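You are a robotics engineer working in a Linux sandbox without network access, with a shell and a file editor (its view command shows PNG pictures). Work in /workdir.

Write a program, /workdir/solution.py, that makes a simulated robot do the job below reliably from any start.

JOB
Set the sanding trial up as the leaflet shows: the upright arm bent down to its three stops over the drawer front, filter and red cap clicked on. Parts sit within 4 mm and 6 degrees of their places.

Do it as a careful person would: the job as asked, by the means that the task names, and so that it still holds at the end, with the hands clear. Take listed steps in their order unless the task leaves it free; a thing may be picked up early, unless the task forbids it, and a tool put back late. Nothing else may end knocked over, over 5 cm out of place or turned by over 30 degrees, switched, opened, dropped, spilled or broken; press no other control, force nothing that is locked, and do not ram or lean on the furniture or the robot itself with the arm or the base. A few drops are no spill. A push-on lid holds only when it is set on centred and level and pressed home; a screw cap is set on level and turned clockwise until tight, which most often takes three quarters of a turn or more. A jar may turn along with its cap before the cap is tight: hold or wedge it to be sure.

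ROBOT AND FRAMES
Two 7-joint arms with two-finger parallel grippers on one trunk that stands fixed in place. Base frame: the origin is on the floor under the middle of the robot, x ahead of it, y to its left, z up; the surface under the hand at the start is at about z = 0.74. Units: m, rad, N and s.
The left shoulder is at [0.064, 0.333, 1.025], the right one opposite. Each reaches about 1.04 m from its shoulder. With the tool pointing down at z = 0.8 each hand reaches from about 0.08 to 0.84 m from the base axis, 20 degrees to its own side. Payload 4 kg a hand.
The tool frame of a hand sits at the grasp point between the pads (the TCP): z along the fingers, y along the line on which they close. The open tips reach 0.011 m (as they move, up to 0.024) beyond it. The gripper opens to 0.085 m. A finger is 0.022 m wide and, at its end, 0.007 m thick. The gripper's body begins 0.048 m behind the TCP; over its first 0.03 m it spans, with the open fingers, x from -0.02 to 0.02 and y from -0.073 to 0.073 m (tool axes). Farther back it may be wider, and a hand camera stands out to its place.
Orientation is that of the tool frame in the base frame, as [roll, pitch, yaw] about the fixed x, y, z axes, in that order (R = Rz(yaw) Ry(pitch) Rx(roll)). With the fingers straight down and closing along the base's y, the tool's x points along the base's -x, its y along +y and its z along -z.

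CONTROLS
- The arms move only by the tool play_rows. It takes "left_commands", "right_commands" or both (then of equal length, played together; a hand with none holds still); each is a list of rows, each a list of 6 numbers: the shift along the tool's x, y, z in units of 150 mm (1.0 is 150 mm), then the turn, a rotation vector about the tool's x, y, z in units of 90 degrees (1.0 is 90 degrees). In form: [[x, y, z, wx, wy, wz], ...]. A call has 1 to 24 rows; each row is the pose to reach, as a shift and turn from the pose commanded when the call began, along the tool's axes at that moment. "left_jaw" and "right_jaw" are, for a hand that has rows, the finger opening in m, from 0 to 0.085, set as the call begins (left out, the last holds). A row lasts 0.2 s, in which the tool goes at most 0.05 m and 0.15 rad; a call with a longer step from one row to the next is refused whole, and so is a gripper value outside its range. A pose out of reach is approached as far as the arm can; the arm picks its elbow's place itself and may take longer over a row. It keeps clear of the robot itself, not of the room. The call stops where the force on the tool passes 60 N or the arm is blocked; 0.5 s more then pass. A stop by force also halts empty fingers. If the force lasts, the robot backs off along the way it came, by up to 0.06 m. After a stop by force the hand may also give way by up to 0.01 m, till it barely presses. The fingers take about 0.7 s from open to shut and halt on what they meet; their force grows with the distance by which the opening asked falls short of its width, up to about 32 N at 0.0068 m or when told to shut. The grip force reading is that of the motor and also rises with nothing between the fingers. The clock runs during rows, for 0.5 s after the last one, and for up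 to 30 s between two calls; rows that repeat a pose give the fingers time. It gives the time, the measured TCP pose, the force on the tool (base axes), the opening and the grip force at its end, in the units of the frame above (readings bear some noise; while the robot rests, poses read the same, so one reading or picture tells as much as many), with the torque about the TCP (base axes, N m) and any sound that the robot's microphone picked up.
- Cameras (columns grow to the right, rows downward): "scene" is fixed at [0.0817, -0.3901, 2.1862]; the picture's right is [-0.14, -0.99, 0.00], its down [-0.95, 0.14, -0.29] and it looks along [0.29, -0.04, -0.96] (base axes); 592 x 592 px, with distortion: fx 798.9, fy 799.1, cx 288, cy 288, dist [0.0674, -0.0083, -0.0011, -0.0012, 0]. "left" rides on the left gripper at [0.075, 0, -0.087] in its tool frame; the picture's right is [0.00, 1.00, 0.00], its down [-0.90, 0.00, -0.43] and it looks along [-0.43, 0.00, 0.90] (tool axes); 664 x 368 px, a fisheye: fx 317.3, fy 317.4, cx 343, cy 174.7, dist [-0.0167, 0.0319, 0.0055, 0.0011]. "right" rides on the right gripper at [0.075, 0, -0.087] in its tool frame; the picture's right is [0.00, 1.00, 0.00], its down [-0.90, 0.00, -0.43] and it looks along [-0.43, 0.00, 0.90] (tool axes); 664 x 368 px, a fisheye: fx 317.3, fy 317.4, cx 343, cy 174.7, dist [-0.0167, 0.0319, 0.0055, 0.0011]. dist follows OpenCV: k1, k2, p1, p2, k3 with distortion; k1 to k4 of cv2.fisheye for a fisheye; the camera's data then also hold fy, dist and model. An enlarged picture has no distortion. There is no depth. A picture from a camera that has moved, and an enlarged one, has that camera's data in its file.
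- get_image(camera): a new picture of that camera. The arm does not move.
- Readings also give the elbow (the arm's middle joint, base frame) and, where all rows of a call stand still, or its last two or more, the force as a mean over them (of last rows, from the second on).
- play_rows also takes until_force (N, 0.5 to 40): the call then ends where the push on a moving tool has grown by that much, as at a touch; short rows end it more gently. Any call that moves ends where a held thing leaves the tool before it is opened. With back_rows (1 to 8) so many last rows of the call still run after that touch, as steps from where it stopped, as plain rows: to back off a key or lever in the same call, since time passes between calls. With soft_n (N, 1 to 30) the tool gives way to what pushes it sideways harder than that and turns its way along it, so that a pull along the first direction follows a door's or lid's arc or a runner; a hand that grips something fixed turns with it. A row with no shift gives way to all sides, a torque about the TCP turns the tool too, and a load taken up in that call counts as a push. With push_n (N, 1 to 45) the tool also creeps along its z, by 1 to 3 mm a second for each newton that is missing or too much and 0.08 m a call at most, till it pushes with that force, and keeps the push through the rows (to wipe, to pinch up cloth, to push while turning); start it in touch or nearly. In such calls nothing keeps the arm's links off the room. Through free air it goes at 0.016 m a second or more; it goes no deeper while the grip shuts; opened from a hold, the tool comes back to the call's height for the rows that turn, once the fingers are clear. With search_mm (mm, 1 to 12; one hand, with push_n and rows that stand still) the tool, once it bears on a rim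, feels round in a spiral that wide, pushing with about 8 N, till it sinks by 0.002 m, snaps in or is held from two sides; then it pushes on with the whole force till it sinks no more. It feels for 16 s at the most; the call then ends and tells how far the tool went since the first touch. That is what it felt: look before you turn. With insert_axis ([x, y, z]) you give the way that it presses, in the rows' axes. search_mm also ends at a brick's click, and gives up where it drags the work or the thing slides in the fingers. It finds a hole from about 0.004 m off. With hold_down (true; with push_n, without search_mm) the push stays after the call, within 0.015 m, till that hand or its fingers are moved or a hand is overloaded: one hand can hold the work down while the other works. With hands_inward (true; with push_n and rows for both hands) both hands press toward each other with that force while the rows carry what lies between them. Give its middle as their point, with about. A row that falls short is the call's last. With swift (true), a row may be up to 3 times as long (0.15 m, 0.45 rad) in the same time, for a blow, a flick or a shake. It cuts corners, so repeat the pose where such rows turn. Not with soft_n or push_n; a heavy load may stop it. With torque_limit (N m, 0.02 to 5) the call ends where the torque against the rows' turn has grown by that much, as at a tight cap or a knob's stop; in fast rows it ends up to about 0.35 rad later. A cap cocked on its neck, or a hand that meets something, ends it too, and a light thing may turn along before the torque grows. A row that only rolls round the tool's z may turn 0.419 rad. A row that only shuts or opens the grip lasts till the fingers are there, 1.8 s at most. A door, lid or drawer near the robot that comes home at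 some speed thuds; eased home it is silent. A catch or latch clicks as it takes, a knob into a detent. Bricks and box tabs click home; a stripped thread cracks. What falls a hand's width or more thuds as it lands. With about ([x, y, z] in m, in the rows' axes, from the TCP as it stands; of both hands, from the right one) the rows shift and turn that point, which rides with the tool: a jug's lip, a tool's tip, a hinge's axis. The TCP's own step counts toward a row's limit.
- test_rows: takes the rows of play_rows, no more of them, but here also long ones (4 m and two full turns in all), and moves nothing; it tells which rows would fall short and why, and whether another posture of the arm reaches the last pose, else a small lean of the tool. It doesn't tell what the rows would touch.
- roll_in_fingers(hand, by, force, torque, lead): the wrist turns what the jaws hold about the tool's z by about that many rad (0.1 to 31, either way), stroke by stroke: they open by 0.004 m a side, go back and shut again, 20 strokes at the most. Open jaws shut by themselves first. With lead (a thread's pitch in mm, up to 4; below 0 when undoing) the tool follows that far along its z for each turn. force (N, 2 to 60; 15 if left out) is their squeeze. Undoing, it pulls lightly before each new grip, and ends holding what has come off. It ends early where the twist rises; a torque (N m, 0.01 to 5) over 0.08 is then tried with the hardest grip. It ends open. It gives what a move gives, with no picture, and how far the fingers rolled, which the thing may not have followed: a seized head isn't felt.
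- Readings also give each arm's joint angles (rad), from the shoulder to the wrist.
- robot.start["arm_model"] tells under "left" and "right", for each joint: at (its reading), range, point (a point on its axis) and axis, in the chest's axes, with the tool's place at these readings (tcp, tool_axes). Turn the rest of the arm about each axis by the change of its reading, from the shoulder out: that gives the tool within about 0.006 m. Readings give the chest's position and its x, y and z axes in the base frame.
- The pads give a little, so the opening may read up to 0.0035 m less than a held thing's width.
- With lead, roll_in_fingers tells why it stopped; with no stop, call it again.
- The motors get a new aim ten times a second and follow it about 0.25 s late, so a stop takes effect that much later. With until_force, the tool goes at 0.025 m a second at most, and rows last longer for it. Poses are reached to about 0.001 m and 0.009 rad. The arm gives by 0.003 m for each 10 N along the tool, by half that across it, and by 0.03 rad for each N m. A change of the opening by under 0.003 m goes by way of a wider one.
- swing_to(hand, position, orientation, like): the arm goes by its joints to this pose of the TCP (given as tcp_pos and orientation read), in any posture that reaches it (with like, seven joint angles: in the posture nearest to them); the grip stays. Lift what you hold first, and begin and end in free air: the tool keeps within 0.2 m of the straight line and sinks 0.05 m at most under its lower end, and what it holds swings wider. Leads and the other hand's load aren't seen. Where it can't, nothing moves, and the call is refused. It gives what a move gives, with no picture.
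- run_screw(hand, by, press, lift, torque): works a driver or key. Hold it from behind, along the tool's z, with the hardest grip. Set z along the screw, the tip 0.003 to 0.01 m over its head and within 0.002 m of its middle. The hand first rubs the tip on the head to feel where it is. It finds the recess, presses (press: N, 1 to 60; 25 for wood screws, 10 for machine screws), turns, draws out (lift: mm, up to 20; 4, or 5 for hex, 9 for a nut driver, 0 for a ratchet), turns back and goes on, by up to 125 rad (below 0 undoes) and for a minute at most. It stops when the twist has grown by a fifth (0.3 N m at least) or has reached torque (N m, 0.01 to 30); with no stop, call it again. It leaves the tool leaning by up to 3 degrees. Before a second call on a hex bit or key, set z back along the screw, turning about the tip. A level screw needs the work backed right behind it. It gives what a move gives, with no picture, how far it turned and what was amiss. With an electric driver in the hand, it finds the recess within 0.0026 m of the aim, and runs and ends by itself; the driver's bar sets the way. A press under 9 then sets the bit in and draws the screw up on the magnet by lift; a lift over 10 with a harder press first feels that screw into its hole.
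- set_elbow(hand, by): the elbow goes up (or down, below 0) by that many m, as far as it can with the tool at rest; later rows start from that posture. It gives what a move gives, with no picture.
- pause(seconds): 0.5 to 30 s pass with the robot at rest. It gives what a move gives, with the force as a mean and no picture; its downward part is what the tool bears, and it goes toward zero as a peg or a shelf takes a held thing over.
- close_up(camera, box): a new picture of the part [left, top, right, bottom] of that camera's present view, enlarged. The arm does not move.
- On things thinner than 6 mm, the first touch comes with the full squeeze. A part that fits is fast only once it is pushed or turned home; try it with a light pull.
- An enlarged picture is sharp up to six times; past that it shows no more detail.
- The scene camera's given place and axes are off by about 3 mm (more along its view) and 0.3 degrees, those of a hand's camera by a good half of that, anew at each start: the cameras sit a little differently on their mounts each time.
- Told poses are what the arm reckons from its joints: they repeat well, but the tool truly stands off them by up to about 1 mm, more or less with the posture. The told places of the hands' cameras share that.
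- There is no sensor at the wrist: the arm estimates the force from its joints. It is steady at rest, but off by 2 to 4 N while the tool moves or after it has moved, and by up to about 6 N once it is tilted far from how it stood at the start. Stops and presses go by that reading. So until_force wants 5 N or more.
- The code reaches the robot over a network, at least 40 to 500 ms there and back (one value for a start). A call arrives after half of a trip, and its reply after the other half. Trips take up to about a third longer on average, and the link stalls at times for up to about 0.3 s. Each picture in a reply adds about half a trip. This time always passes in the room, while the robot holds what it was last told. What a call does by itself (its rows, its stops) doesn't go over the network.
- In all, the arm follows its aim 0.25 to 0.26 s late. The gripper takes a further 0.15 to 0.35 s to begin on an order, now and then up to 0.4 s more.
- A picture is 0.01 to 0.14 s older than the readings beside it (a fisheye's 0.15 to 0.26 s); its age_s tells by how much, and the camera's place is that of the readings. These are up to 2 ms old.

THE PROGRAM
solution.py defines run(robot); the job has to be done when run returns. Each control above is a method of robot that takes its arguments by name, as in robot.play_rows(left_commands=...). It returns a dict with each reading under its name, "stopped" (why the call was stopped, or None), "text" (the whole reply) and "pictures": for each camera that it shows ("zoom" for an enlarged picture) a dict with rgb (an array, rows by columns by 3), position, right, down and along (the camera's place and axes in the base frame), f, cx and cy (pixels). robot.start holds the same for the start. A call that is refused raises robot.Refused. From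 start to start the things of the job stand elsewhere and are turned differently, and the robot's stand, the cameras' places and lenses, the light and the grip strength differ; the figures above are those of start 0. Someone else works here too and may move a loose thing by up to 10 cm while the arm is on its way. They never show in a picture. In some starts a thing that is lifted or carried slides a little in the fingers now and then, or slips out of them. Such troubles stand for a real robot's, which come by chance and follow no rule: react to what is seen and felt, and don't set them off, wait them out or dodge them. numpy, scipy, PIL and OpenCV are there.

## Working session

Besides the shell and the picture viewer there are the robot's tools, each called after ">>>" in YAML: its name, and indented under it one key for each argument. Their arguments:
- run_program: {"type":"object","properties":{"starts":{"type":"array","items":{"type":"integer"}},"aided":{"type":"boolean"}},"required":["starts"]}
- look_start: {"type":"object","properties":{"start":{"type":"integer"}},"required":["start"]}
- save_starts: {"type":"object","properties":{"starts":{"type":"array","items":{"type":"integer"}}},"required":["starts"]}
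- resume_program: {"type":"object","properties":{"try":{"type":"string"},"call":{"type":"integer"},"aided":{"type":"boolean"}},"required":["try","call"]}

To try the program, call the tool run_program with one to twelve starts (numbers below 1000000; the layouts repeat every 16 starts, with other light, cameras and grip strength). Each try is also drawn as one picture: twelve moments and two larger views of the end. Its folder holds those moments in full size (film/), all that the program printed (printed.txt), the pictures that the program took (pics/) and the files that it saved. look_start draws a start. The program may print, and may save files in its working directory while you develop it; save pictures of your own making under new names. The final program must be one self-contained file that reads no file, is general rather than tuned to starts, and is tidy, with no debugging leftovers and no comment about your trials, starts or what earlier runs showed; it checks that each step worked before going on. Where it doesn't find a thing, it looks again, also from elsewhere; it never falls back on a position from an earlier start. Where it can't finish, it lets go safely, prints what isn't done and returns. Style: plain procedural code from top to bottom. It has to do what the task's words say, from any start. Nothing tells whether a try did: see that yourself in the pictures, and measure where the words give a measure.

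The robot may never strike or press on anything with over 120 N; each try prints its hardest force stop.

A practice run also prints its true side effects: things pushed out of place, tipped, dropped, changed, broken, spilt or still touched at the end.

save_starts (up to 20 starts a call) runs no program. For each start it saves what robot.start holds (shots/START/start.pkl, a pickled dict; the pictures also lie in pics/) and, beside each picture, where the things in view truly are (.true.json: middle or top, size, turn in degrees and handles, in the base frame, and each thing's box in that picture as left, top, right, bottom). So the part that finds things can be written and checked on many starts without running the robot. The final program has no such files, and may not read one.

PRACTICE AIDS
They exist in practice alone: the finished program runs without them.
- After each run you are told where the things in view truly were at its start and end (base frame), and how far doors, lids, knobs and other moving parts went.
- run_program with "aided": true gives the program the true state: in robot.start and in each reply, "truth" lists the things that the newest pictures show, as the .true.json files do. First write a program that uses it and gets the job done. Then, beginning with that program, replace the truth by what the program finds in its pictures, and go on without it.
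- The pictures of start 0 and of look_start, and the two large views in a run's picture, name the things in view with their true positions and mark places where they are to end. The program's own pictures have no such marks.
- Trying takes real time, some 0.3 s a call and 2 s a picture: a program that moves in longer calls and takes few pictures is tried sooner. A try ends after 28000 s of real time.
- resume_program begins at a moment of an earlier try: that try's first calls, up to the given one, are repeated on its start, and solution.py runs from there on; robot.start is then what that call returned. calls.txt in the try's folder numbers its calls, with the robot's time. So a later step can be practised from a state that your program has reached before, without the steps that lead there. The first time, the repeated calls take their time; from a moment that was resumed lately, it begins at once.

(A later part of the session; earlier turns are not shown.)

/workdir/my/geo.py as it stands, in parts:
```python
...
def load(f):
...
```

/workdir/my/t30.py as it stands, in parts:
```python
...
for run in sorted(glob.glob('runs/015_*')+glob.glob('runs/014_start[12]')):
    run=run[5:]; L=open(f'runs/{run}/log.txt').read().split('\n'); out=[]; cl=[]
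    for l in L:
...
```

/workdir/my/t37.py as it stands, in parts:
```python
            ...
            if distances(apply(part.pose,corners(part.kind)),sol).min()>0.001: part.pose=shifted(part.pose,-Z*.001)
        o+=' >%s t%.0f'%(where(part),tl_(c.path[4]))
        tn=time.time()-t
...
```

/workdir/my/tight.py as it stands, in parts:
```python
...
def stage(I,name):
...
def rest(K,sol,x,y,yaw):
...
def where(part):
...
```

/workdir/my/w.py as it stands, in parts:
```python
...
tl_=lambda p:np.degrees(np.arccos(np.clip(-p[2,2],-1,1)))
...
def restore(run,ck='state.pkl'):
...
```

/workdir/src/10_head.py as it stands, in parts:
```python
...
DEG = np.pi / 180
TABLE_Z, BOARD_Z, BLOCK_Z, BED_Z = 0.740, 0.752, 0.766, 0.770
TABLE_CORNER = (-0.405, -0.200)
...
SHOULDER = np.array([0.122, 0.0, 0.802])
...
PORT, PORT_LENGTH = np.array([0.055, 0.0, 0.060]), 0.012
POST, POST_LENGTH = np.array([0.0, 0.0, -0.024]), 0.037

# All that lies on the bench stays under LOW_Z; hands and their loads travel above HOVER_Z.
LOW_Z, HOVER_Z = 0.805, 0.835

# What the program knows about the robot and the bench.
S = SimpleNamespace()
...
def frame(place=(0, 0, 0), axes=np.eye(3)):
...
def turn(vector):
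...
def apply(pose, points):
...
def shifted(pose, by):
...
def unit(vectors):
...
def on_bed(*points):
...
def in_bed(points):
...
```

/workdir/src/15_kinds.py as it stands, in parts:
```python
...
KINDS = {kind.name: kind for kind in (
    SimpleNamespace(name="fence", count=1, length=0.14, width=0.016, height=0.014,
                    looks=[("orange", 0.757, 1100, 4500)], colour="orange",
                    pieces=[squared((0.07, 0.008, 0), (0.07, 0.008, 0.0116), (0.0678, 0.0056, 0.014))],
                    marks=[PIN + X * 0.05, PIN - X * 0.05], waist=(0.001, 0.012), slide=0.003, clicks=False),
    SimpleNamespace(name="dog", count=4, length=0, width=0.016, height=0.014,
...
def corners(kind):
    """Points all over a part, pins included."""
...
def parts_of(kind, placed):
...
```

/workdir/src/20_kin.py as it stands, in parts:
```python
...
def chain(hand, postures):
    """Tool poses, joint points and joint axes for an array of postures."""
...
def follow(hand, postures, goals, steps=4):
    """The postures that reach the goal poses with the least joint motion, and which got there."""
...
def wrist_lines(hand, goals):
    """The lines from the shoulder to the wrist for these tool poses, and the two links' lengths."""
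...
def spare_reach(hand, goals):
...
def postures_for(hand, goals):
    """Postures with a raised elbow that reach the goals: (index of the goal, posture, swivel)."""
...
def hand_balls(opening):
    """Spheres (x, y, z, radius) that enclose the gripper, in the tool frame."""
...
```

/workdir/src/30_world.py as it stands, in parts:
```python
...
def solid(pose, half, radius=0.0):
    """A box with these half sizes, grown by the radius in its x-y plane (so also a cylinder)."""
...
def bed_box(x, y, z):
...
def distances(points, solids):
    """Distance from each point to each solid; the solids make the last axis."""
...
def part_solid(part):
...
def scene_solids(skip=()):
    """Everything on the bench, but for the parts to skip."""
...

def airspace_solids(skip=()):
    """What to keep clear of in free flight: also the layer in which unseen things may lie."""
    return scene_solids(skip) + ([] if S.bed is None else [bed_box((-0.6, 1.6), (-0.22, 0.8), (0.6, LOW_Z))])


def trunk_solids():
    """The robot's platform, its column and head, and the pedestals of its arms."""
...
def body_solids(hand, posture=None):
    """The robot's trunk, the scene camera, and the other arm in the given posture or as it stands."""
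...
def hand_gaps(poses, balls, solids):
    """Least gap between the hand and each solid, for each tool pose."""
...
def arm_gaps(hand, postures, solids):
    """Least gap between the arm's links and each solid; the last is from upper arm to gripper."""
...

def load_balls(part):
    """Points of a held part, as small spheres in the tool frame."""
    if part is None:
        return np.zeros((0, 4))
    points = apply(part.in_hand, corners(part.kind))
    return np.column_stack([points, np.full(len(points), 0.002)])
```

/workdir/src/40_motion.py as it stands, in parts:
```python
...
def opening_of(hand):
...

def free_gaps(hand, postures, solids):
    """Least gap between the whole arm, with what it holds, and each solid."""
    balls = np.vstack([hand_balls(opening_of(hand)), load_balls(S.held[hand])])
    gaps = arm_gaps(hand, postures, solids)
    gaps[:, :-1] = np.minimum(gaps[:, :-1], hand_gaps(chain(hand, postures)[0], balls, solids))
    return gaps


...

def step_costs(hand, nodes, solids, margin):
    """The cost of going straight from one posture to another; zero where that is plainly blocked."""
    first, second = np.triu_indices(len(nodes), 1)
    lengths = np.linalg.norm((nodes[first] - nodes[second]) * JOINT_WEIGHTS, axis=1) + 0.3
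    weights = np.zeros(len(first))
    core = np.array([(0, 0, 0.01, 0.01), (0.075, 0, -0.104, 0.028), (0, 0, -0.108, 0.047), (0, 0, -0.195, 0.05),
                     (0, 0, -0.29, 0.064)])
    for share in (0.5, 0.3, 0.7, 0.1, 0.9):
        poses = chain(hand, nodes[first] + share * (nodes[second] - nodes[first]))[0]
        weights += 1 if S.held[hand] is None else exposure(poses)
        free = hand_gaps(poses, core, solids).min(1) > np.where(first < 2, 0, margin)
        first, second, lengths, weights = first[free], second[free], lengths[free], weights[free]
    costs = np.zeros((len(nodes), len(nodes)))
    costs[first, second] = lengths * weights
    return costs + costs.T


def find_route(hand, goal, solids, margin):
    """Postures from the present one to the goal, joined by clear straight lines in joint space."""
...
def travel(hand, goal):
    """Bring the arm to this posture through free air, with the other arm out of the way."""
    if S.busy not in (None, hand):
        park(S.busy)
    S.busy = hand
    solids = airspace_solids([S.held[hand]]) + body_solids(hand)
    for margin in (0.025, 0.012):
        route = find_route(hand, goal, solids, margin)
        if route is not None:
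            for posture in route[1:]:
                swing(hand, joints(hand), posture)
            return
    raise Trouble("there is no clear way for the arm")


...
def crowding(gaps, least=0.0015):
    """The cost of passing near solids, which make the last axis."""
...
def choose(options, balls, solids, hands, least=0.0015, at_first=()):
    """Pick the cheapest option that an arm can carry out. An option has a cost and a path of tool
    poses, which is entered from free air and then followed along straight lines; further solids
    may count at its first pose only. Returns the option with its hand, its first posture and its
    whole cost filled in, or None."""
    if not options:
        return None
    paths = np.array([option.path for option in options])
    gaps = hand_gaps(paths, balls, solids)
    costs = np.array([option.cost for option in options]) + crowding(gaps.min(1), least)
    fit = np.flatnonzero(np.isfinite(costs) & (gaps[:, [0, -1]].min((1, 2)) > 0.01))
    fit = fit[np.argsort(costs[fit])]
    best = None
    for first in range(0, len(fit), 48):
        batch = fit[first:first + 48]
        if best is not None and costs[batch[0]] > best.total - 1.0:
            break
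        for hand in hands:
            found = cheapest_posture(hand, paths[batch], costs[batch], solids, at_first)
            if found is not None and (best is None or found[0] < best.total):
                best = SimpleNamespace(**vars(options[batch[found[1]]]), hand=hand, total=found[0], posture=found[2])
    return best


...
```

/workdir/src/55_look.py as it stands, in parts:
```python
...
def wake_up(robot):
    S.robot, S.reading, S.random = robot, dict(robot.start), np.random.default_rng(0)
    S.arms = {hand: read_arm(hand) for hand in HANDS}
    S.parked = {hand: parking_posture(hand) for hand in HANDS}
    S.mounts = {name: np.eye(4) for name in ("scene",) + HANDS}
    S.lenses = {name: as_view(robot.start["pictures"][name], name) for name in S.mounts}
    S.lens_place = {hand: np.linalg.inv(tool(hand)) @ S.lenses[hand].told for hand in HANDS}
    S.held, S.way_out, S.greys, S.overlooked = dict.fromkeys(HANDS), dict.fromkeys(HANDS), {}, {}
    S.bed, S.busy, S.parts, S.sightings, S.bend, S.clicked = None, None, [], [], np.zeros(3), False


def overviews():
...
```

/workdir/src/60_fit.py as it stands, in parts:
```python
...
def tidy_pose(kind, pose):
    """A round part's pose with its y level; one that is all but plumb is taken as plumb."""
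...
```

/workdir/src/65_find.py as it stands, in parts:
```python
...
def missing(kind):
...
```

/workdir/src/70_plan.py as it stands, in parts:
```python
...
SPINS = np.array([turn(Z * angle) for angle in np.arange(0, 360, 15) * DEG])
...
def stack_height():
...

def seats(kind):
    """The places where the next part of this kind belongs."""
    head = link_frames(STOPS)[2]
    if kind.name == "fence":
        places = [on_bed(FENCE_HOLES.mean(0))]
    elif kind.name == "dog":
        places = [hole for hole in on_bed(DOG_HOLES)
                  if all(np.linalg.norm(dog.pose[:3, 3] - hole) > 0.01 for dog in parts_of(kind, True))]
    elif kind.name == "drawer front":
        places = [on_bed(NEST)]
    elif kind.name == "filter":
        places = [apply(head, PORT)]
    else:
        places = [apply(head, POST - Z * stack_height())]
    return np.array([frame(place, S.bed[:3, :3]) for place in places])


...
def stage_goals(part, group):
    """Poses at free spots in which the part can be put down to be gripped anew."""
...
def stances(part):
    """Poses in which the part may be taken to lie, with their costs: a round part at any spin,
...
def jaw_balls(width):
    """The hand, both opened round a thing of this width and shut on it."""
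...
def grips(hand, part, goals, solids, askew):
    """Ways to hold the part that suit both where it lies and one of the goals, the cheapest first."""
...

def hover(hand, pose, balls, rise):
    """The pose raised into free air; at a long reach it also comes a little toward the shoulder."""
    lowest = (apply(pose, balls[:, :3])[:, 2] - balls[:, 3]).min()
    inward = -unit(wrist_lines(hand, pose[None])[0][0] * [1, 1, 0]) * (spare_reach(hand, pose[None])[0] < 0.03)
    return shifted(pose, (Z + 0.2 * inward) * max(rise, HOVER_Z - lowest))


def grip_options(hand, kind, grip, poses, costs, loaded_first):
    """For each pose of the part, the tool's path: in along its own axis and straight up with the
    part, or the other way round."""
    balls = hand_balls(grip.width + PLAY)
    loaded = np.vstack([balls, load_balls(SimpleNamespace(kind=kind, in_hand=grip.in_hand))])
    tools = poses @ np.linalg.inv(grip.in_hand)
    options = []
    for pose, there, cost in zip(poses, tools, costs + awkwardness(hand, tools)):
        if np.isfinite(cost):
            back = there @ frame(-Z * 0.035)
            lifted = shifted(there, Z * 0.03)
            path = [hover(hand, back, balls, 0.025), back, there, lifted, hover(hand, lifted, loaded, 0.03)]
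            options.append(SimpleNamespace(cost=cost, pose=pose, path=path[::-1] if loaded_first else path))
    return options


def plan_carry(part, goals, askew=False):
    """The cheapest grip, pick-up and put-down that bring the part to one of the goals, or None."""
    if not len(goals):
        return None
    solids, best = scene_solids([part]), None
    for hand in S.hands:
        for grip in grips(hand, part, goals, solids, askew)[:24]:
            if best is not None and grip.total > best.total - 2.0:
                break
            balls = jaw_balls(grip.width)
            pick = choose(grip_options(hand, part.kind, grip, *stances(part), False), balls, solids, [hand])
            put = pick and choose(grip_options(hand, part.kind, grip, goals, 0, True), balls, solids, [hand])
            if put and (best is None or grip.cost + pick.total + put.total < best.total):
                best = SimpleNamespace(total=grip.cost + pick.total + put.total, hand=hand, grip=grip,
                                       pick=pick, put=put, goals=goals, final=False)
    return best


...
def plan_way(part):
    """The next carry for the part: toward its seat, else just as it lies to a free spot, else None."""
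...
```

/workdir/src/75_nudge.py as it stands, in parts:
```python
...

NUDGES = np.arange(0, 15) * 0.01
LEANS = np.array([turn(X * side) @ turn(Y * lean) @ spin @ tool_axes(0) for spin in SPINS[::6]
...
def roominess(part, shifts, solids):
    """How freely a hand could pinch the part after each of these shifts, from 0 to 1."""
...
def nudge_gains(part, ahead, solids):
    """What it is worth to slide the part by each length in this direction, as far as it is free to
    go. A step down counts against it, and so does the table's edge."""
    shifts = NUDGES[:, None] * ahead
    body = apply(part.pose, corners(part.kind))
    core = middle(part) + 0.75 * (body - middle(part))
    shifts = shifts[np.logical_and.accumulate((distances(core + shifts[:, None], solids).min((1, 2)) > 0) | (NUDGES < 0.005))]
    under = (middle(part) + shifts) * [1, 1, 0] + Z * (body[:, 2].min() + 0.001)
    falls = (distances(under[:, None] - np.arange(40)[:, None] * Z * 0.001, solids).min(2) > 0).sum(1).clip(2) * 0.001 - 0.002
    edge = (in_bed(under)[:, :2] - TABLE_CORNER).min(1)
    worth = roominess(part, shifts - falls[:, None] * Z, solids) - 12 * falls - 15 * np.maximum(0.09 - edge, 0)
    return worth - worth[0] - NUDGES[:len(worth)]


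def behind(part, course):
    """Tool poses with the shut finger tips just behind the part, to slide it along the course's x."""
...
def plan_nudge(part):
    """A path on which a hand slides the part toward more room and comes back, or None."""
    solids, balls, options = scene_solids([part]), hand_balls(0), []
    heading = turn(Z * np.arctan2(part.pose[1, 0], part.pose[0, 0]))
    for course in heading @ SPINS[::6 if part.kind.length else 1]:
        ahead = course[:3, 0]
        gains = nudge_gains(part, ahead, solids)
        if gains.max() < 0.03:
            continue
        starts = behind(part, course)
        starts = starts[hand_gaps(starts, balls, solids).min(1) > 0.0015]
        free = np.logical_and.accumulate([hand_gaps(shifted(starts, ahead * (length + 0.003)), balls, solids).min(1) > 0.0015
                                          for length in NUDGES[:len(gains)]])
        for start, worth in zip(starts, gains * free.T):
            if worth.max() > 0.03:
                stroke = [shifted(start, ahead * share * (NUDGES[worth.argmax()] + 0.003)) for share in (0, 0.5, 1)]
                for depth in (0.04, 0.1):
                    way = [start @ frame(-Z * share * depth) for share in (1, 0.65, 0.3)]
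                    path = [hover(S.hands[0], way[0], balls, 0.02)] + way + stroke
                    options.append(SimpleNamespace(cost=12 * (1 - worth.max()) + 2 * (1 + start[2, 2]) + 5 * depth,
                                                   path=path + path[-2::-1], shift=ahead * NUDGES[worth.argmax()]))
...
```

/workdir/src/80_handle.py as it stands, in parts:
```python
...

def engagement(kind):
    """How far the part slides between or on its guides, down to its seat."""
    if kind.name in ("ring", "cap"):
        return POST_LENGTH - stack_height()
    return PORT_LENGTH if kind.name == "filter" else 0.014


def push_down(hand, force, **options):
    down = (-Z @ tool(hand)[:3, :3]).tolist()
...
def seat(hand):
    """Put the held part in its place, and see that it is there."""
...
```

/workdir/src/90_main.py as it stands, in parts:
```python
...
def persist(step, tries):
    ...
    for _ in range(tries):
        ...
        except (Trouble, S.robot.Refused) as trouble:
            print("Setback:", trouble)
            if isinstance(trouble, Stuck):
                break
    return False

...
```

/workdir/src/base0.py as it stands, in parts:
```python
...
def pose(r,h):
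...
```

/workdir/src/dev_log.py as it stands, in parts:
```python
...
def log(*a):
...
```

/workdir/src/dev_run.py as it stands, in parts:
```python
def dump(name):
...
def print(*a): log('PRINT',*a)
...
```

```bash
cd /workdir && cat > my/t38.py <<'E'
exec(open('my/tight.py').read())
D=[d for d in pickle.load(open('my/tight0.pkl','rb'))+pickle.load(open('my/tight1.pkl','rb')) if d[3]=='X']
for I,n,p,_ in D:
    part=stage(I,n); part.pose=p
    if not any(where(part).startswith('('+a) for a in sys.argv[1:]): continue
    print(I,n,where(part)); solids,balls=scene_solids([part]),hand_balls(0); o=[]
    for k,course in enumerate(turn(Z*np.arctan2(S.bed[1,0],S.bed[0,0]))@SPINS[::2]):
        g=nudge_gains(part,course[:3,0],solids); st=behind(part,course); G=hand_gaps(st,balls,solids)
        o.append('%d:%d/%.2f/%d(%.0f,s%d)'%(k*30,len(g),g.max(),(G.min(1)>.0015).sum(),G.min(1).max()*1e3,G[G.min(1).argmax()].argmin()))
    print('  ',*o)
E
python3 my/t38.py 0.026,-0.111 0.028,0.035 -0.007,0.122 0.192,-0.141 0.044,0.062 -0.105,0.035 0.055,-0.019
```

```text
0 dog (0.026,-0.111,40)
   0:2/0.00/2(3,s2) 30:1/0.00/244(18,s1) 60:1/0.00/286(20,s32) 90:1/0.00/130(16,s0) 120:1/0.00/16(16,s0) 150:1/0.00/6(6,s1) 180:15/0.04/0(-1,s32) 210:15/0.17/0(-4,s2) 240:15/0.04/0(-6,s2) 270:3/0.00/0(-6,s2) 300:1/0.00/0(-6,s2) 330:2/0.00/0(-4,s2)
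0 ring (-0.007,0.122,0)
   0:15/0.00/21(4,s1) 30:15/0.07/0(-2,s2) 60:8/0.00/0(-4,s2) 90:7/0.00/0(-6,s2) 120:7/0.00/0(-4,s2) 150:11/0.06/0(-2,s2) 180:15/0.20/19(4,s13) 210:2/0.00/30(8,s1) 240:1/0.00/26(13,s17) 270:1/0.00/24(16,s0) 300:1/0.00/24(15,s15) 330:2/0.00/25(8,s1)
0 ring (0.028,0.035,0)
   0:6/0.00/0(-6,s17) 30:7/0.00/0(-6,s34) 60:15/0.01/0(-6,s21) 90:15/0.02/0(-4,s34) 120:15/0.04/8(4,s2) 150:15/0.20/0(-0,s5) 180:15/0.04/2(4,s2) 210:2/0.00/2(4,s2) 240:1/0.00/10(4,s2) 270:1/0.00/17(9,s2) 300:15/0.58/7(4,s2) 330:7/0.00/1(4,s2)
2 filter (0.055,-0.019,116)
   0:4/0.01/0(-6,s33) 30:4/0.00/5(4,s21) 60:5/0.00/44(23,s2) 90:15/0.00/152(28,s33) 120:6/0.00/152(23,s2) 150:1/0.00/141(18,s31) 180:1/0.00/5(13,s5) 210:1/0.00/0(-8,s15) 240:2/0.01/0(-7,s14) 270:2/0.01/5(4,s16) 300:15/0.69/0(-1,s34) 330:15/0.55/0(-6,s15)
10 dog (0.192,-0.141,127)
   0:15/0.28/0(-1,s30) 30:1/0.00/22(7,s30) 60:1/0.00/28(9,s30) 90:1/0.00/71(13,s0) 120:1/0.00/288(15,s30) 150:1/0.00/244(9,s0) 180:1/0.00/38(3,s0) 210:1/0.00/0(-3,s1) 240:1/0.00/0(-6,s3) 270:1/0.00/0(-6,s3) 300:15/0.00/0(-5,s3) 330:15/0.10/0(-2,s1)
3 ring (0.044,0.062,0)
   0:4/0.00/0(1,s16) 30:5/0.00/3(4,s2) 60:15/0.03/1(4,s2) 90:13/0.03/1(2,s16) 120:14/0.03/3(4,s2) 150:15/0.03/2(3,s16) 180:15/0.07/2(4,s2) 210:7/0.00/4(4,s2) 240:4/0.00/15(4,s2) 270:8/0.00/9(6,s2) 300:8/0.00/11(6,s13) 330:5/0.00/6(4,s2)
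9 ring (-0.105,0.035,0)
   0:15/0.00/117(21,s17) 30:15/0.00/89(22,s1) 60:15/0.02/2(4,s2) 90:15/0.21/0(-4,s34) 120:15/0.52/0(-4,s33) 150:15/0.45/0(-4,s34) 180:15/0.48/14(4,s2) 210:15/0.45/19(4,s2) 240:1/0.00/39(9,s2) 270:1/0.00/73(20,s2) 300:1/0.00/104(18,s2) 330:2/0.00/113(11,s2)
```

```bash
cd /workdir && cat > my/t38.py <<'E'
exec(open('my/tight.py').read())
D=[d for d in pickle.load(open('my/tight0.pkl','rb'))+pickle.load(open('my/tight1.pkl','rb')) if d[3]=='X']
_ch=choose; info=[]
def choose(options,balls,solids,hands,**k):
    if not options: info.append('0'); return None
    P=np.array([o.path for o in options]); G=hand_gaps(P,balls,solids).min(2); ok=(G.min(1)>.0015); ok2=ok&(G[:,0]>.01)
    ik=[len(set(postures_for(h,P[ok2,0])[0])) if ok2.any() else 0 for h in hands]
    r=_ch(options,balls,solids,hands,**k); info.append('%d/%d/%d/%s'%(len(P),ok.sum(),ok2.sum(),max(ik))); return r
out=[]
for I,n,p,_ in D:
    part=stage(I,n); part.pose=p
    if plan_nudge(part) is None: out.append('%d%s%s %s'%(I,n[0],where(part).replace('0.','.'),info[-1]))
print(len(out),'; '.join(out))
E
python3 my/t38.py
```

```text
53 0d(.026,-.111,40) 0; 0r(-.007,.122,0) 34/16/15/0; 0r(.055,.067,0) 12/0/0/0; 0r(.028,.035,0) 0; 0c(.073,.042,41) 0; 2f(.055,-.019,116) 0; 2r(.341,.235,0) 0; 2r(.074,.055,0) 0; 2c(.071,.050,176) 0; 2c(.014,.040,73) 0; 2c(-.071,.032,148) 0; 2c(.047,-.005,106) 0; 2c(.033,.141,36) 0; 4d(.085,.017,125) 0; 4c(.083,.021,125) 0; 6d(.159,-.031,88) 0; 6f(-.036,.050,141) 0; 6f(.015,.059,31) 0; 6r(.048,.004,0) 2/2/2/1; 8d(.118,-.014,112) 0; 8f(-.009,.046,66) 0; 10d(.192,-.141,127) 0; 10r(.037,.024,0) 0; 12d(.086,.014,174) 0; 12d(.158,.061,2) 0; 12f(.046,.076,158) 0; 12c(.084,.014,174) 0; 12c(.086,.100,75) 0; 14d(.127,-.013,108) 0; 14f(.025,.100,73) 0; 3r(.076,.053,0) 0; 3r(.044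,.062,0) 0; 3c(.044,.039,116) 0; 3c(-.059,.039,44) 2/1/1/0; 5d(.160,.038,12) 0; 5f(.048,.053,32) 0; 5r(.041,.030,0) 0; 5r(-.015,.066,0) 0; 5r(.028,.039,0) 0; 7f(-.091,.048,165) 14/5/5/0; 7c(.089,-.016,17) 12/12/12/2; 9f(.066,.072,93) 4/2/1/0; 9r(-.105,.035,0) 98/89/82/5; 11d(.162,.116,179) 0; 11f(.066,.034,163) 0; 11f(.065,.071,28) 0; 11c(-.096,.028,120) 0; 11c(.058,.042,151) 0; 13f(.067,.051,169) 0; 13r(.027,.034,0) 0; 13c(.054,.014,162) 0; 15r(.014,.035,0) 0; 15c(-.067,-.070,117) 0
```

```bash
cd /workdir && cat > my/t39.py <<'E'
import re,glob,sys,numpy as np
def vec(s): return np.array([float(x) for x in s.replace('[','').replace(']','').split()])
R={}
for f in sorted(sum((glob.glob(f'runs/{r}_*/log.txt') for r in sys.argv[1:]),[])):
    L=open(f).read().split('\n')
    for i,l in enumerate(L):
        m=re.search(r'DROP ([a-z ]+) (\[.*?\])',l)
        if not m: continue
        k=m.group(1); at=vec(m.group(2)); stop=next((j for j in range(i+1,len(L)) if ' PICK ' in L[j] or 'cannot be gr' in L[j]),len(L))
        nx=[x for x in L[i:stop] if ' FIT '+k in x and float(re.search(r'score (\S+)',x).group(1))>.58]
        end=vec(re.search(r'-> (\[.*?\])',nx[-1]).group(1)) if nx else None
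        R.setdefault(k,[]).append('(%d,%d,%d)>'%tuple(at*100)+('lost' if end is None else '(%d,%d)'%tuple(np.round(end[:2]*100))))
for k,v in R.items(): print(k,*v)
E
python3 my/t39.py 015 016
```

```text
dog (26,16,89)>(15,15) (-7,11,107)>(-4,14) (27,-20,94)>(-13,-3) (17,-14,92)>(-13,-3) (14,20,89)>(7,15) (33,2,87)>(32,-2) (28,13,89)>(29,14) (23,-1,87)>(40,5) (12,-8,87)>(-2,-13) (7,-13,87)>(-2,-18) (-10,6,99)>(-11,4)
fence (-37,-4,89)>(-36,-5) (-38,-2,108)>lost (-25,6,87)>(-22,6) (-25,0,87)>(-21,-2) (-32,-2,89)>(-38,-3) (-21,-7,93)>(-22,-13) (-22,-5,89)>(-16,-5) (-36,-8,87)>(-36,-9) (-23,-3,89)>(-19,-8) (-25,-1,88)>(-24,0) (-12,11,88)>(-10,16) (-13,5,90)>(-5,7) (-27,-6,88)>(-24,-6) (-27,6,87)>(-24,6) (-28,-1,87)>(-29,3) (-29,2,87)>(-26,1)
drawer front (-19,-1,86)>(-19,-1) (-19,0,86)>(-18,1) (-18,0,86)>(-18,0) (-10,-1,86)>(-9,-3) (-13,0,87)>(-15,-1) (-16,0,86)>(-15,0) (-5,-2,86)>(-6,-3) (-16,0,86)>(-16,0)
filter (15,6,96)>lost (27,15,95)>lost (25,23,93)>(28,25) (17,7,92)>lost (19,13,89)>lost (16,15,93)>lost (13,18,93)>(9,18) (19,19,89)>(20,21) (15,9,98)>(26,6)
ring (7,-7,99)>(6,-8) (17,-5,93)>(14,-7) (10,-14,87)>(10,-14) (17,2,96)>(17,1) (33,9,87)>(35,12) (13,16,94)>(9,15) (34,6,86)>(36,10) (22,20,95)>(21,19) (0,15,97)>(-3,16) (0,1,102)>(9,16)
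cap (16,7,96)>(38,5) (23,13,90)>(21,15) (20,12,89)>(17,26)
```

```bash
cd /workdir && cat >> my/tight.py <<'E'
import re
def real_case(s):
    run=f'016_start{s}'; L=open(f'runs/{run}/log.txt').read().split('\n'); i=next(k for k,l in enumerate(L) if 'cannot be gr' in l)
    name=re.search(r'the ([a-z ]+) cannot',L[i]).group(1); n=[int(x) for x in re.findall(r'\] #(\d+)','\n'.join(L[:i]))][-1]
    ck=max(int(f[3:-4]) for f in os.listdir('runs/'+run) if f.startswith('ck_') and int(f[3:-4])<=n)
    restore(run,f'ck_{ck}.pkl'); K=KINDS[name]; S.busy=None
    if missing(K):
        l=[l for l in L[:i] if ' FIT '+name in l and float(re.search(r'score (\S+)',l).group(1))>.58][-1]
        m,a=[np.array(x.split(),float) for x in re.findall(r'\[([^\]]*)\]',l.split('->')[1])]; a=unit(a)
        ax=turn(Z*np.arctan2(a[1],a[0]))@turn(Y*np.arccos(a[2]))
        if name=='fence': ax=turn(Z*(-47+135)*DEG)@turn(X*np.pi)
        S.parts.append(SimpleNamespace(kind=K,pose=S.bed@frame(m)@ax@frame(-Z*K.height/2),placed=False,in_hand=None))
    return parts_of(K,False)[-1]
def rescue(part,verbose=False):
    o=where(part); t=time.time(); res='stuck'
    for k in range(5):
        c=plan_way(part)
        if c is not None: res='ok'; break
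        c=plan_nudge(part)
        if c is None: break
        part.pose=shifted(part.pose,c.shift); sol=scene_solids([part])
        for _ in range(30):
            if distances(apply(part.pose,corners(part.kind)),sol).min()>0.001: part.pose=shifted(part.pose,-Z*.001)
        o+=' >%s t%.0f'%(where(part),tl_(c.path[4]))
    return res,k,o.replace('0.','.')+' %.0fs'%(time.time()-t)
E
cat > my/t40.py <<'E'
exec(open('my/tight.py').read())
for s in (29,30,32,33,35,38,39):
    part=real_case(s); print(s,part.kind.name,'tilt %.0f'%np.degrees(np.arccos(part.pose[2,2])),'leaflet',in_bed(S.leaflets[0][:3,3]).round(3),*rescue(part))
E
python3 my/t40.py
```

```text
29 ring tilt 37 leaflet [-0.021  0.229  0.74 ] ok 0 (.347,.118,5) 1s
30 ring tilt 0 leaflet [-0.076  0.179  0.74 ] stuck 0 (.092,.149,180) 4s
32 dog tilt 88 leaflet [-0.089  0.184  0.74 ] stuck 0 (.292,.144,112) 4s
33 dog tilt 90 leaflet [-0.063  0.205  0.74 ] ok 0 (.396,.053,113) 0s
35 ring tilt 0 leaflet [-0.09   0.168  0.74 ] ok 0 (.356,.099,0) 1s
38 ring tilt 0 leaflet [-0.041  0.2    0.74 ] ok 1 (.086,.157,180) >(.066,.162,180) t15 5s
39 fence tilt 180 leaflet [-0.046  0.217  0.74 ] ok 1 (-.256,.011,178) >(-.253,.091,178) t45 10s
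```

```bash
cd /workdir && cat > my/t38.py <<'E'
exec(open('my/tight.py').read())
_ch=choose
def choose(options,balls,solids,hands,**k):
    if not options: print('no options'); return None
    P=np.array([o.path for o in options]); G=hand_gaps(P,balls,solids).min(2); ok=(G.min(1)>.0015); ok2=ok&(G[:,0]>.01)
    ik=[len(set(postures_for(h,P[ok2,0])[0])) if ok2.any() else 0 for h in hands]
    print('options',len(P),ok.sum(),ok2.sum(),ik,hands); return _ch(options,balls,solids,hands,**k)
for s in sys.argv[1:]:
    part=real_case(int(s)); print(s,where(part),'room',roominess(part,np.zeros((1,3)),scene_solids([part]))); solids,balls=scene_solids([part]),hand_balls(0); o=[]
    for k,course in enumerate(turn(Z*np.arctan2(S.bed[1,0],S.bed[0,0]))@SPINS[::2]):
        g=nudge_gains(part,course[:3,0],solids); st=behind(part,course); G=hand_gaps(st,balls,solids)
        o.append('%d:%d/%.2f/%d(%.0f,s%d)'%(k*30,len(g),g.max(),(G.min(1)>.0015).sum(),G.min(1).max()*1e3,G[G.min(1).argmax()].argmin()))
    print('  ',*o); plan_nudge(part); print([(p.kind.name,where(p)) for p in S.parts if not p.placed])
E
python3 my/t38.py 30 32
```

```text
30 (0.092,0.149,180) room [0.0908]
   0:1/0.00/0(-1,s15) 30:1/0.00/0(-3,s1) 60:1/0.00/0(-4,s1) 90:1/0.00/0(-4,s1) 120:1/0.00/0(-4,s1) 150:1/0.00/0(-3,s1) 180:15/0.03/5(3,s0) 210:2/0.03/0(-4,s13) 240:1/0.00/0(-6,s13) 270:1/0.00/0(-6,s13) 300:1/0.00/0(-6,s13) 330:2/0.00/0(-3,s13)
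no options
[('cap', '(0.255,0.126,0)'), ('ring', '(0.092,0.149,180)')]
32 (0.292,0.144,112) room [0.5537]
   0:1/0.00/104(3,s0) 30:1/0.00/0(1,s1) 60:1/0.00/0(-1,s1) 90:13/0.00/0(-0,s28) 120:15/0.38/0(-2,s10) 150:15/0.37/0(-3,s12) 180:4/0.23/0(-5,s10) 210:3/0.03/0(-4,s11) 240:2/0.00/0(-1,s10) 270:2/0.00/0(0,s11) 300:1/0.00/160(3,s0) 330:1/0.00/176(3,s0)
no options
[('ring', '(0.329,-0.092,0)'), ('cap', '(0.291,0.111,180)'), ('filter', '(0.188,0.098,0)'), ('ring', '(0.050,-0.135,89)'), ('drawer front', '(-0.215,0.000,136)'), ('dog', '(0.292,0.144,112)')]
```

```bash
cd /workdir && python3 - <<'E'
def sub(p,a,b):
    s=open(p).read(); assert s.count(a)==1,(p,a); open(p,'w').write(s.replace(a,b))
p='src/75_nudge.py'
sub(p,'NUDGES = np.arange(0, 15) * 0.01','NUDGES = np.append(np.arange(0, 12), np.arange(12, 31, 2)) * 0.01')
sub(p,'''    return worth - worth[0] - NUDGES[:len(worth)]
''','''    rates = (worth - worth[0]) / np.maximum(NUDGES[:len(worth)], 0.01) - 0.5
    return NUDGES[:len(worth)] * np.maximum.accumulate(rates[::-1])[::-1]
''')
sub(p,'''    go. A step down counts against it, and so does the table's edge."""''','''    go, if only as a first stretch. A step down counts against it, and so does the table's edge."""''')
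sub(p,'''        starts = behind(part, course)
''','''        starts = np.vstack([shifted(behind(part, course), side * course[:3, 1]) for side in (0, -0.004, 0.004)])
''')
sub(p,"for length in NUDGES[:len(gains)]])","for length in NUDGES[:len(gains)]]) & (NUDGES[:len(gains), None] < 0.15)")
p='src/70_plan.py'
sub(p,'''def hover(hand, pose, balls, rise):
    """The pose raised into free air; at a long reach it also comes a little toward the shoulder."""
    lowest = (apply(pose, balls[:, :3])[:, 2] - balls[:, 3]).min()
    inward = -unit(wrist_lines(hand, pose[None])[0][0] * [1, 1, 0]) * (spare_reach(hand, pose[None])[0] < 0.03)
    return shifted(pose, (Z + 0.2 * inward) * max(rise, HOVER_Z - lowest))
''','''def hover(hand, pose, balls, rise, up=Z):
    """The pose raised into free air; at a long reach it also comes a little toward the shoulder."""
    lowest = (apply(pose, balls[:, :3])[:, 2] - balls[:, 3]).min()
    inward = -unit(wrist_lines(hand, pose[None])[0][0] * [1, 1, 0]) * (spare_reach(hand, pose[None])[0] < 0.03)
    return shifted(pose, (up / up[2] + 0.2 * inward) * max(rise, HOVER_Z - lowest))
''')
sub(p,'''def grip_options(hand, kind, grip, poses, costs, loaded_first):''','''def grip_options(hand, kind, grip, poses, costs, loaded_first, slants=(0,)):''')
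sub(p,'''        if np.isfinite(cost):
            back = there @ frame(-Z * 0.035)
            lifted = shifted(there, Z * 0.03)
            path = [hover(hand, back, balls, 0.025), back, there, lifted, hover(hand, lifted, loaded, 0.03)]
            options.append(SimpleNamespace(cost=cost, pose=pose, path=path[::-1] if loaded_first else path))
''','''        for slant in slants if np.isfinite(cost) else ():
            up = (1 - slant) * Z - slant * there[:3, 2]
            back, lifted = there @ frame(-Z * 0.035), shifted(there, up * 0.03)
            path = [hover(hand, back, balls, 0.025, up), back, there, lifted, hover(hand, lifted, loaded, 0.03, up)]
            options.append(SimpleNamespace(cost=cost + slant, pose=pose, path=path[::-1] if loaded_first else path))
''')
sub(p,"*stances(part), False), balls","*stances(part), False, (0, 0.6, 1) if askew else (0,)), balls")
E
python3 my/t40.py
cat > my/t41.py <<'E'
exec(open('my/tight.py').read())
D=[d for d in pickle.load(open('my/tight0.pkl','rb'))+pickle.load(open('my/tight1.pkl','rb')) if d[3]=='X'][int(sys.argv[1])::2]
import collections; C=collections.Counter(); bad=[]
for I,n,p,_ in D:
    part=stage(I,n); part.pose=p; r,k,o=rescue(part); C[r+str(k)]+=1
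    if r!='ok': bad.append('%d%s%s'%(I,n[0],o))
print(dict(C),'; '.join(bad))
E
export OMP_NUM_THREADS=1 OPENBLAS_NUM_THREADS=1; (timeout 500 python3 -u my/t41.py 0 > /tmp/a1.txt 2>&1 & timeout 500 python3 -u my/t41.py 1 > /tmp/a2.txt 2>&1; wait); cat /tmp/a1.txt /tmp/a2.txt
```

```text
29 ring tilt 37 leaflet [-0.021  0.229  0.74 ] ok 0 (.347,.118,5) 1s
30 ring tilt 0 leaflet [-0.076  0.179  0.74 ] stuck 1 (.092,.149,180) >(.032,.149,180) t30 9s
32 dog tilt 88 leaflet [-0.089  0.184  0.74 ] stuck 0 (.292,.144,112) 5s
33 dog tilt 90 leaflet [-0.063  0.205  0.74 ] ok 0 (.396,.053,113) 0s
35 ring tilt 0 leaflet [-0.09   0.168  0.74 ] ok 0 (.356,.099,0) 1s
38 ring tilt 0 leaflet [-0.041  0.2    0.74 ] ok 1 (.086,.157,180) >(.057,.164,180) t15 6s
39 fence tilt 180 leaflet [-0.046  0.217  0.74 ] ok 1 (-.256,.011,178) >(-.260,-.109,178) t15 18s
```

```bash
cd /workdir && export OMP_NUM_THREADS=1 OPENBLAS_NUM_THREADS=1; python3 my/t38.py 30 32; cat > my/t42.py <<'E'
exec(open('my/tight.py').read())
part=real_case(int(sys.argv[1])); sol=scene_solids([part]); L=np.linalg.inv(S.bed)@S.leaflets[0]; print('leaflet yaw',np.degrees(np.arctan2(L[1,0],L[0,0])), 'gaps',distances(apply(part.pose,corners(part.kind)),sol).min(0).round(3)[:14])
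goals=stage_goals(part,[frame(axes=S.bed[:3,:3].T@part.pose[:3,:3])]); print('goals',len(goals))
for h in S.hands:
    G=grips(h,part,goals,sol,True); print(h,len(G),[round(float(g.total),1) for g in G[:8]])
    for g in G[:6]:
        O=grip_options(h,part.kind,g,*stances(part),False,(0,.6,1)); P=np.array([o.path for o in O]); gp=hand_gaps(P,jaw_balls(g.width),sol)
        k=gp.min((1,2)).argmax(); print('  tilt %.0f'%tl_(P[k,2]),gp[k].min(1).round(4),gp[k].argmin(1))
E
python3 my/t42.py 30; python3 my/t42.py 32
```

```text
30 (0.092,0.149,180) room [0.0908]
   0:1/-0.00/0(-1,s15) 30:1/-0.00/0(-3,s1) 60:1/-0.00/0(-4,s1) 90:1/-0.00/0(-4,s1) 120:1/-0.00/0(-4,s1) 150:1/-0.00/0(-3,s1) 180:22/0.35/5(3,s0) 210:2/0.04/0(-4,s13) 240:1/-0.00/0(-6,s13) 270:1/-0.00/0(-6,s13) 300:1/-0.00/0(-6,s13) 330:2/0.01/0(-3,s13)
options 2 2 2 [2] ['right']
[('cap', '(0.255,0.126,0)'), ('ring', '(0.092,0.149,180)')]
32 (0.292,0.144,112) room [0.5537]
   0:1/-0.00/104(3,s0) 30:1/-0.00/0(1,s1) 60:1/-0.00/0(-1,s1) 90:13/-0.00/0(-0,s28) 120:22/0.40/0(-2,s10) 150:16/0.39/0(-3,s12) 180:4/0.24/0(-5,s10) 210:3/0.04/0(-4,s11) 240:2/-0.00/0(-1,s10) 270:2/-0.00/0(0,s11) 300:1/-0.00/160(3,s0) 330:1/-0.00/176(3,s0)
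no options
[('ring', '(0.329,-0.092,0)'), ('cap', '(0.291,0.111,180)'), ('filter', '(0.188,0.098,0)'), ('ring', '(0.050,-0.135,89)'), ('drawer front', '(-0.215,0.000,136)'), ('dog', '(0.292,0.144,112)')]
leaflet yaw -5.275924040689064 gaps [0.    0.001 0.031 0.186 0.358 0.037 0.47  0.237 0.475 0.433 0.189 0.265 0.338 0.   ]
goals 192
right 0 []
leaflet yaw 5.7156079786846385 gaps [0.    0.023 0.141 0.166 0.564 0.144 0.278 0.167 0.309 0.447 0.    0.073 0.146 0.166]
goals 116
right 0 []
```

```bash
cd /workdir; cat > my/t43.py <<'E'
exec(open('my/tight.py').read())
half=int(sys.argv[1]); out=[]; n=0
def rr(part,rng):
    K=part.kind; sol=scene_solids([part])
    while True:
        z=rng.random(); yaw=rng.uniform(0,6.3)
        x,y=(rng.uniform(-.15,.25),rng.uniform(.1,.23)) if z<.4 else (rng.uniform(.15,.42),rng.uniform(-.15,.25)) if z<.75 else (rng.uniform(-.2,.16),rng.uniform(-.16,0))
        pose=rest(K,sol,x,y,yaw)
        if pose is not None: break
    if rng.random()<.7:
        d=np.array([np.cos(yaw+1.57),np.sin(yaw+1.57)])*.002
        for _ in range(30):
            q=rest(K,sol,x+d[0],y+d[1],yaw)
            if q is None or y<-.18 or abs(q[2,3]-pose[2,3])>.005: break
            x,y,pose=x+d[0],y+d[1],q
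    return tidy_pose(K,pose)
for I in range(half,16,2):
  for name in ('dog','filter','ring','cap'):
    part=stage(I,name); rng=np.random.default_rng(I*7+len(name))
    for k in range(16 if name=='dog' else 7):
        part.pose=rr(part,rng); n+=1
        goals=stage_goals(part,[frame(axes=S.bed[:3,:3].T@part.pose[:3,:3])])
        if plan_carry(part,goals[::5]) is None and plan_way(part) is None: out.append((I,name,part.pose.copy(),'X'))
        pickle.dump(out,open(f'my/hard{half}.pkl','wb'))
print(len(out),'of',n)
E
export OMP_NUM_THREADS=1 OPENBLAS_NUM_THREADS=1; (timeout 1500 python3 -u my/t43.py 0 > /tmp/a1.txt 2>&1 & timeout 1500 python3 -u my/t43.py 1 > /tmp/a2.txt 2>&1; wait); cat /tmp/a1.txt /tmp/a2.txt
```

```text
Still running in the background as job /tmp/bash_jobs.1000/a2f2a6611eb4 (pid 7831).
```

```bash
cd /workdir && python3 - <<'E'
def sub(p,a,b):
    s=open(p).read(); assert s.count(a)==1,(p,a); open(p,'w').write(s.replace(a,b))
sub('src/10_head.py','''# All that lies on the bench stays under LOW_Z; hands and their loads travel above HOVER_Z.
LOW_Z, HOVER_Z = 0.805, 0.835
''','''# All that lies on the bench stays under LOW_Z. Empty hands travel above HOVER_Z; a part is carried
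# as low as CARRY_Z, so that it cannot fall far.
LOW_Z, CARRY_Z, HOVER_Z = 0.805, 0.809, 0.835
''')
p='src/30_world.py'
sub(p,'''def airspace_solids(skip=()):
    """What to keep clear of in free flight: also the layer in which unseen things may lie."""
    return scene_solids(skip) + ([] if S.bed is None else [bed_box((-0.6, 1.6), (-0.22, 0.8), (0.6, LOW_Z))])
''','''def airspace_solids(skip=(), top=LOW_Z):
    """What to keep clear of in free flight: also the layer in which unseen things may lie."""
    return scene_solids(skip) + ([] if S.bed is None else [bed_box((-0.6, 1.6), (-0.22, 0.8), (0.6, top))])
''')
sub(p,'''def load_balls(part):''','''def lowest(pose, balls):
    return (apply(pose, balls[:, :3])[:, 2] - balls[:, 3]).min()


def load_balls(part):''')
p='src/40_motion.py'
a=open(p).read(); i=a.index('def free_gaps'); j=a.index('def step_costs')
open(p,'w').write(a[:i]+'''def laden_balls(hand):
    return np.vstack([hand_balls(opening_of(hand)), load_balls(S.held[hand])])


def free_gaps(hand, postures, solids):
    """Least gap between the whole arm, with what it holds, and each solid."""
    gaps = arm_gaps(hand, postures, solids)
    gaps[:, :-1] = np.minimum(gaps[:, :-1], hand_gaps(chain(hand, postures)[0], laden_balls(hand), solids))
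    return gaps


def waypoints(hand, ends, spread):
    """Random postures round the line between the two ends. With a load most of them are low: over
    the middle of the bench, or leaning past the foot of the model arm."""
    shares = np.repeat([0, 0, 0.25, 0.5, 0.5, 0.75, 1, 1], 24 if S.held[hand] is None else 64)[:, None]
    seeds = ends[0] + shares * (ends[1] - ends[0]) + spread * S.random.normal(size=(len(shares), 7))
    goals, balls = chain(hand, seeds)[0], laden_balls(hand)
    for i, goal in enumerate(goals):
        if S.held[hand] is None or i % 4 == 0:
            goal[:3, 3] += [*S.random.normal(0, 0.11, 2), S.random.uniform(0, 0.6) ** 2]
            continue
        if i % 4 == 1:
            along = np.clip(in_bed(goal[:3, 3])[0], -0.25, 0.3)
            goal[:3, 3] = on_bed([along, 0, 0] + S.random.uniform([-0.08, -0.07, 0], [0.08, 0.1, 0]))
        else:
            goal[:] = turn(S.bed[:3, 0] * S.random.uniform(0.1, 0.7)) @ turn(Z * S.random.normal(0, 0.5)) @ goal
            goal[:3, 3] = on_bed(SHOULDER + S.random.uniform([-0.1, -0.13, 0], [0.1, -0.04, 0]))
        goal[2, 3] += CARRY_Z + 0.08 * S.random.uniform() ** 3 - lowest(goal, balls)
    return np.vstack([follow(hand, seeds, goals, 5)[0], S.parked[hand]])


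def exposure(poses):
    """A weight for carrying a part in these tool poses: the higher it is, and the nearer to the
    table's edge or to the nook behind the model arm, the worse it would be to lose it."""
    x, y, z = in_bed(poses[:, :3, 3]).T
    scatter = 0.35 * np.maximum(z - TABLE_Z, 0.05)
    to_edge = np.maximum(np.minimum(x - TABLE_CORNER[0], y - TABLE_CORNER[1]), 0)
    left = -0.12 if S.bend.any() else 0.07
    to_nook = np.hypot(x - np.clip(x, left, 0.16), np.minimum(y - 0.05, 0))
    return 17 * scatter + 25 * np.exp(-to_edge / scatter) + (7 if S.bend.any() else 3) * np.exp(-to_nook / scatter)


'''+a[j:])
sub(p,'''    S.busy = hand
    solids = airspace_solids([S.held[hand]]) + body_solids(hand)
    for margin in (0.025, 0.012):
        route = find_route(hand, goal, solids, margin)
''','''    S.busy, S.aim, load = hand, chain(hand, goal[None])[0][0], S.held[hand]
    for margin in (0.025, 0.012):
        solids = airspace_solids([load], LOW_Z if load is None else LOW_Z - margin) + body_solids(hand)
        route = find_route(hand, goal, solids, margin)
''')
sub(p,'''    gaps = hand_gaps(paths, balls, solids)
    costs = np.array([option.cost for option in options]) + crowding(gaps.min(1), least)
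''','''    gaps = hand_gaps(paths, balls, solids + trunk_solids())
    costs = np.array([option.cost for option in options]) + crowding(gaps.min(1), least) + shunning(paths[:, 0])
''')
sub(p,'''def choose(options''','''def shunning(poses):
    """The cost of setting about a thing from where that has been tried in vain."""
    return sum(2.5 * ((np.linalg.norm(poses[:, :3, 3] - old[:3, 3], axis=1) < 0.04)
                      & (np.linalg.norm(poses[:, :3, :3] - old[:3, :3], axis=(1, 2)) < 0.6)) for old in S.shunned)


def choose(options''')
sub('src/55_look.py','''    S.bed, S.busy, S.parts, S.sightings, S.bend, S.clicked = None, None, [], [], np.zeros(3), False
''','''    S.bed, S.busy, S.parts, S.sightings, S.bend, S.clicked = None, None, [], [], np.zeros(3), False
    S.aim, S.shunned = np.eye(4), []
''')
sub('src/90_main.py','''            print("Setback:", trouble)
''','''            print("Setback:", trouble)
            S.shunned.append(S.aim)
''')
p='src/70_plan.py'
sub(p,'''def hover(hand, pose, balls, rise, up=Z):
    """The pose raised into free air; at a long reach it also comes a little toward the shoulder."""
    lowest = (apply(pose, balls[:, :3])[:, 2] - balls[:, 3]).min()
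''','''def hover(hand, pose, balls, rise, up=Z, level=HOVER_Z):
    """The pose raised into free air; at a long reach it also comes a little toward the shoulder."""
''')
sub(p,"max(rise, HOVER_Z - lowest))","max(rise, level - lowest(pose, balls)))")
sub(p,'''            path = [hover(hand, back, balls, 0.025, up), back, there, lifted, hover(hand, lifted, loaded, 0.03, up)]
''','''            path = [hover(hand, back, balls, 0.025, up), back, there, lifted,
                    hover(hand, lifted, loaded, engagement(kind) - 0.005, up, CARRY_Z)]
''')
e='''def engagement(kind):
    """How far the part slides between or on its guides, down to its seat."""
    if kind.name in ("ring", "cap"):
        return POST_LENGTH - stack_height()
    return PORT_LENGTH if kind.name == "filter" else 0.014


'''
sub('src/80_handle.py',e,'')
sub(p,'def seats(kind):',e+'def seats(kind):')
E
grep -n "^def \|^[A-Z_]* =" src/[0-9]*.py | awk -F'[ (:]' '{print $4}' | sort | uniq -d; sleep 400; cat /tmp/a1.txt /tmp/a2.txt
```

```text
=
23 of 296
11 of 296
```

```bash
cd /workdir && cat > my/t41.py <<'E'
exec(open('my/tight.py').read())
D=[d for d in pickle.load(open(f'my/{sys.argv[2]}0.pkl','rb'))+pickle.load(open(f'my/{sys.argv[2]}1.pkl','rb')) if d[3]=='X'][int(sys.argv[1])::2]
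import collections; C=collections.Counter(); bad=[]
for I,n,p,_ in D:
    part=stage(I,n); part.pose=p; r,k,o=rescue(part); C[r+str(k)]+=1
    if r!='ok':
        near=[q.kind.name for q in S.parts if q is not part and not q.placed and distances(apply(part.pose,corners(part.kind)),[part_solid(q)]).min()<.025]
        print('%d%s%s'%(I,n[0],o),*near,flush=True)
print(dict(C))
E
export OMP_NUM_THREADS=1 OPENBLAS_NUM_THREADS=1; (timeout 560 python3 -u my/t41.py 0 hard > /tmp/a1.txt 2>&1 & timeout 560 python3 -u my/t41.py 1 hard > /tmp/a2.txt 2>&1; wait); cat /tmp/a1.txt /tmp/a2.txt
```

```text
4d(.161,.029,27) 9s
4d(.132,.139,172) 6s
4d(.115,-.141,60) 10s dog
8d(.174,.053,10) 7s filter
14d(.152,.206,46) >(.152,.226,46) t33 >(.152,.206,46) t61 >(.152,.226,46) t33 >(.152,.206,46) t61 >(.152,.226,46) t33 18s
14c(.083,.156,98) >(.053,.159,98) t30 8s
11d(.215,.140,117) >(.225,.137,117) t15 13s cap dog filter
{'ok1': 10, 'stuck0': 4, 'stuck4': 1, 'stuck1': 2}
4d(.159,.073,177) 8s filter
4d(.168,.061,111) 7s filter
10d(.159,.142,154) 7s filter dog dog
12d(.083,.110,68) 6s
14d(.009,.152,11) 4s dog
14f(.087,-.003,127) 6s
3c(.064,.143,56) 9s
7d(.087,.109,76) 4s
11r(.021,.125,0) >(.001,.125,0) t47 >(.021,.125,0) t45 >(.001,.125,0) t47 >(.021,.125,0) t45 >(.001,.125,0) t47 26s
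{'ok1': 8, 'stuck0': 8, 'stuck4': 1}
```

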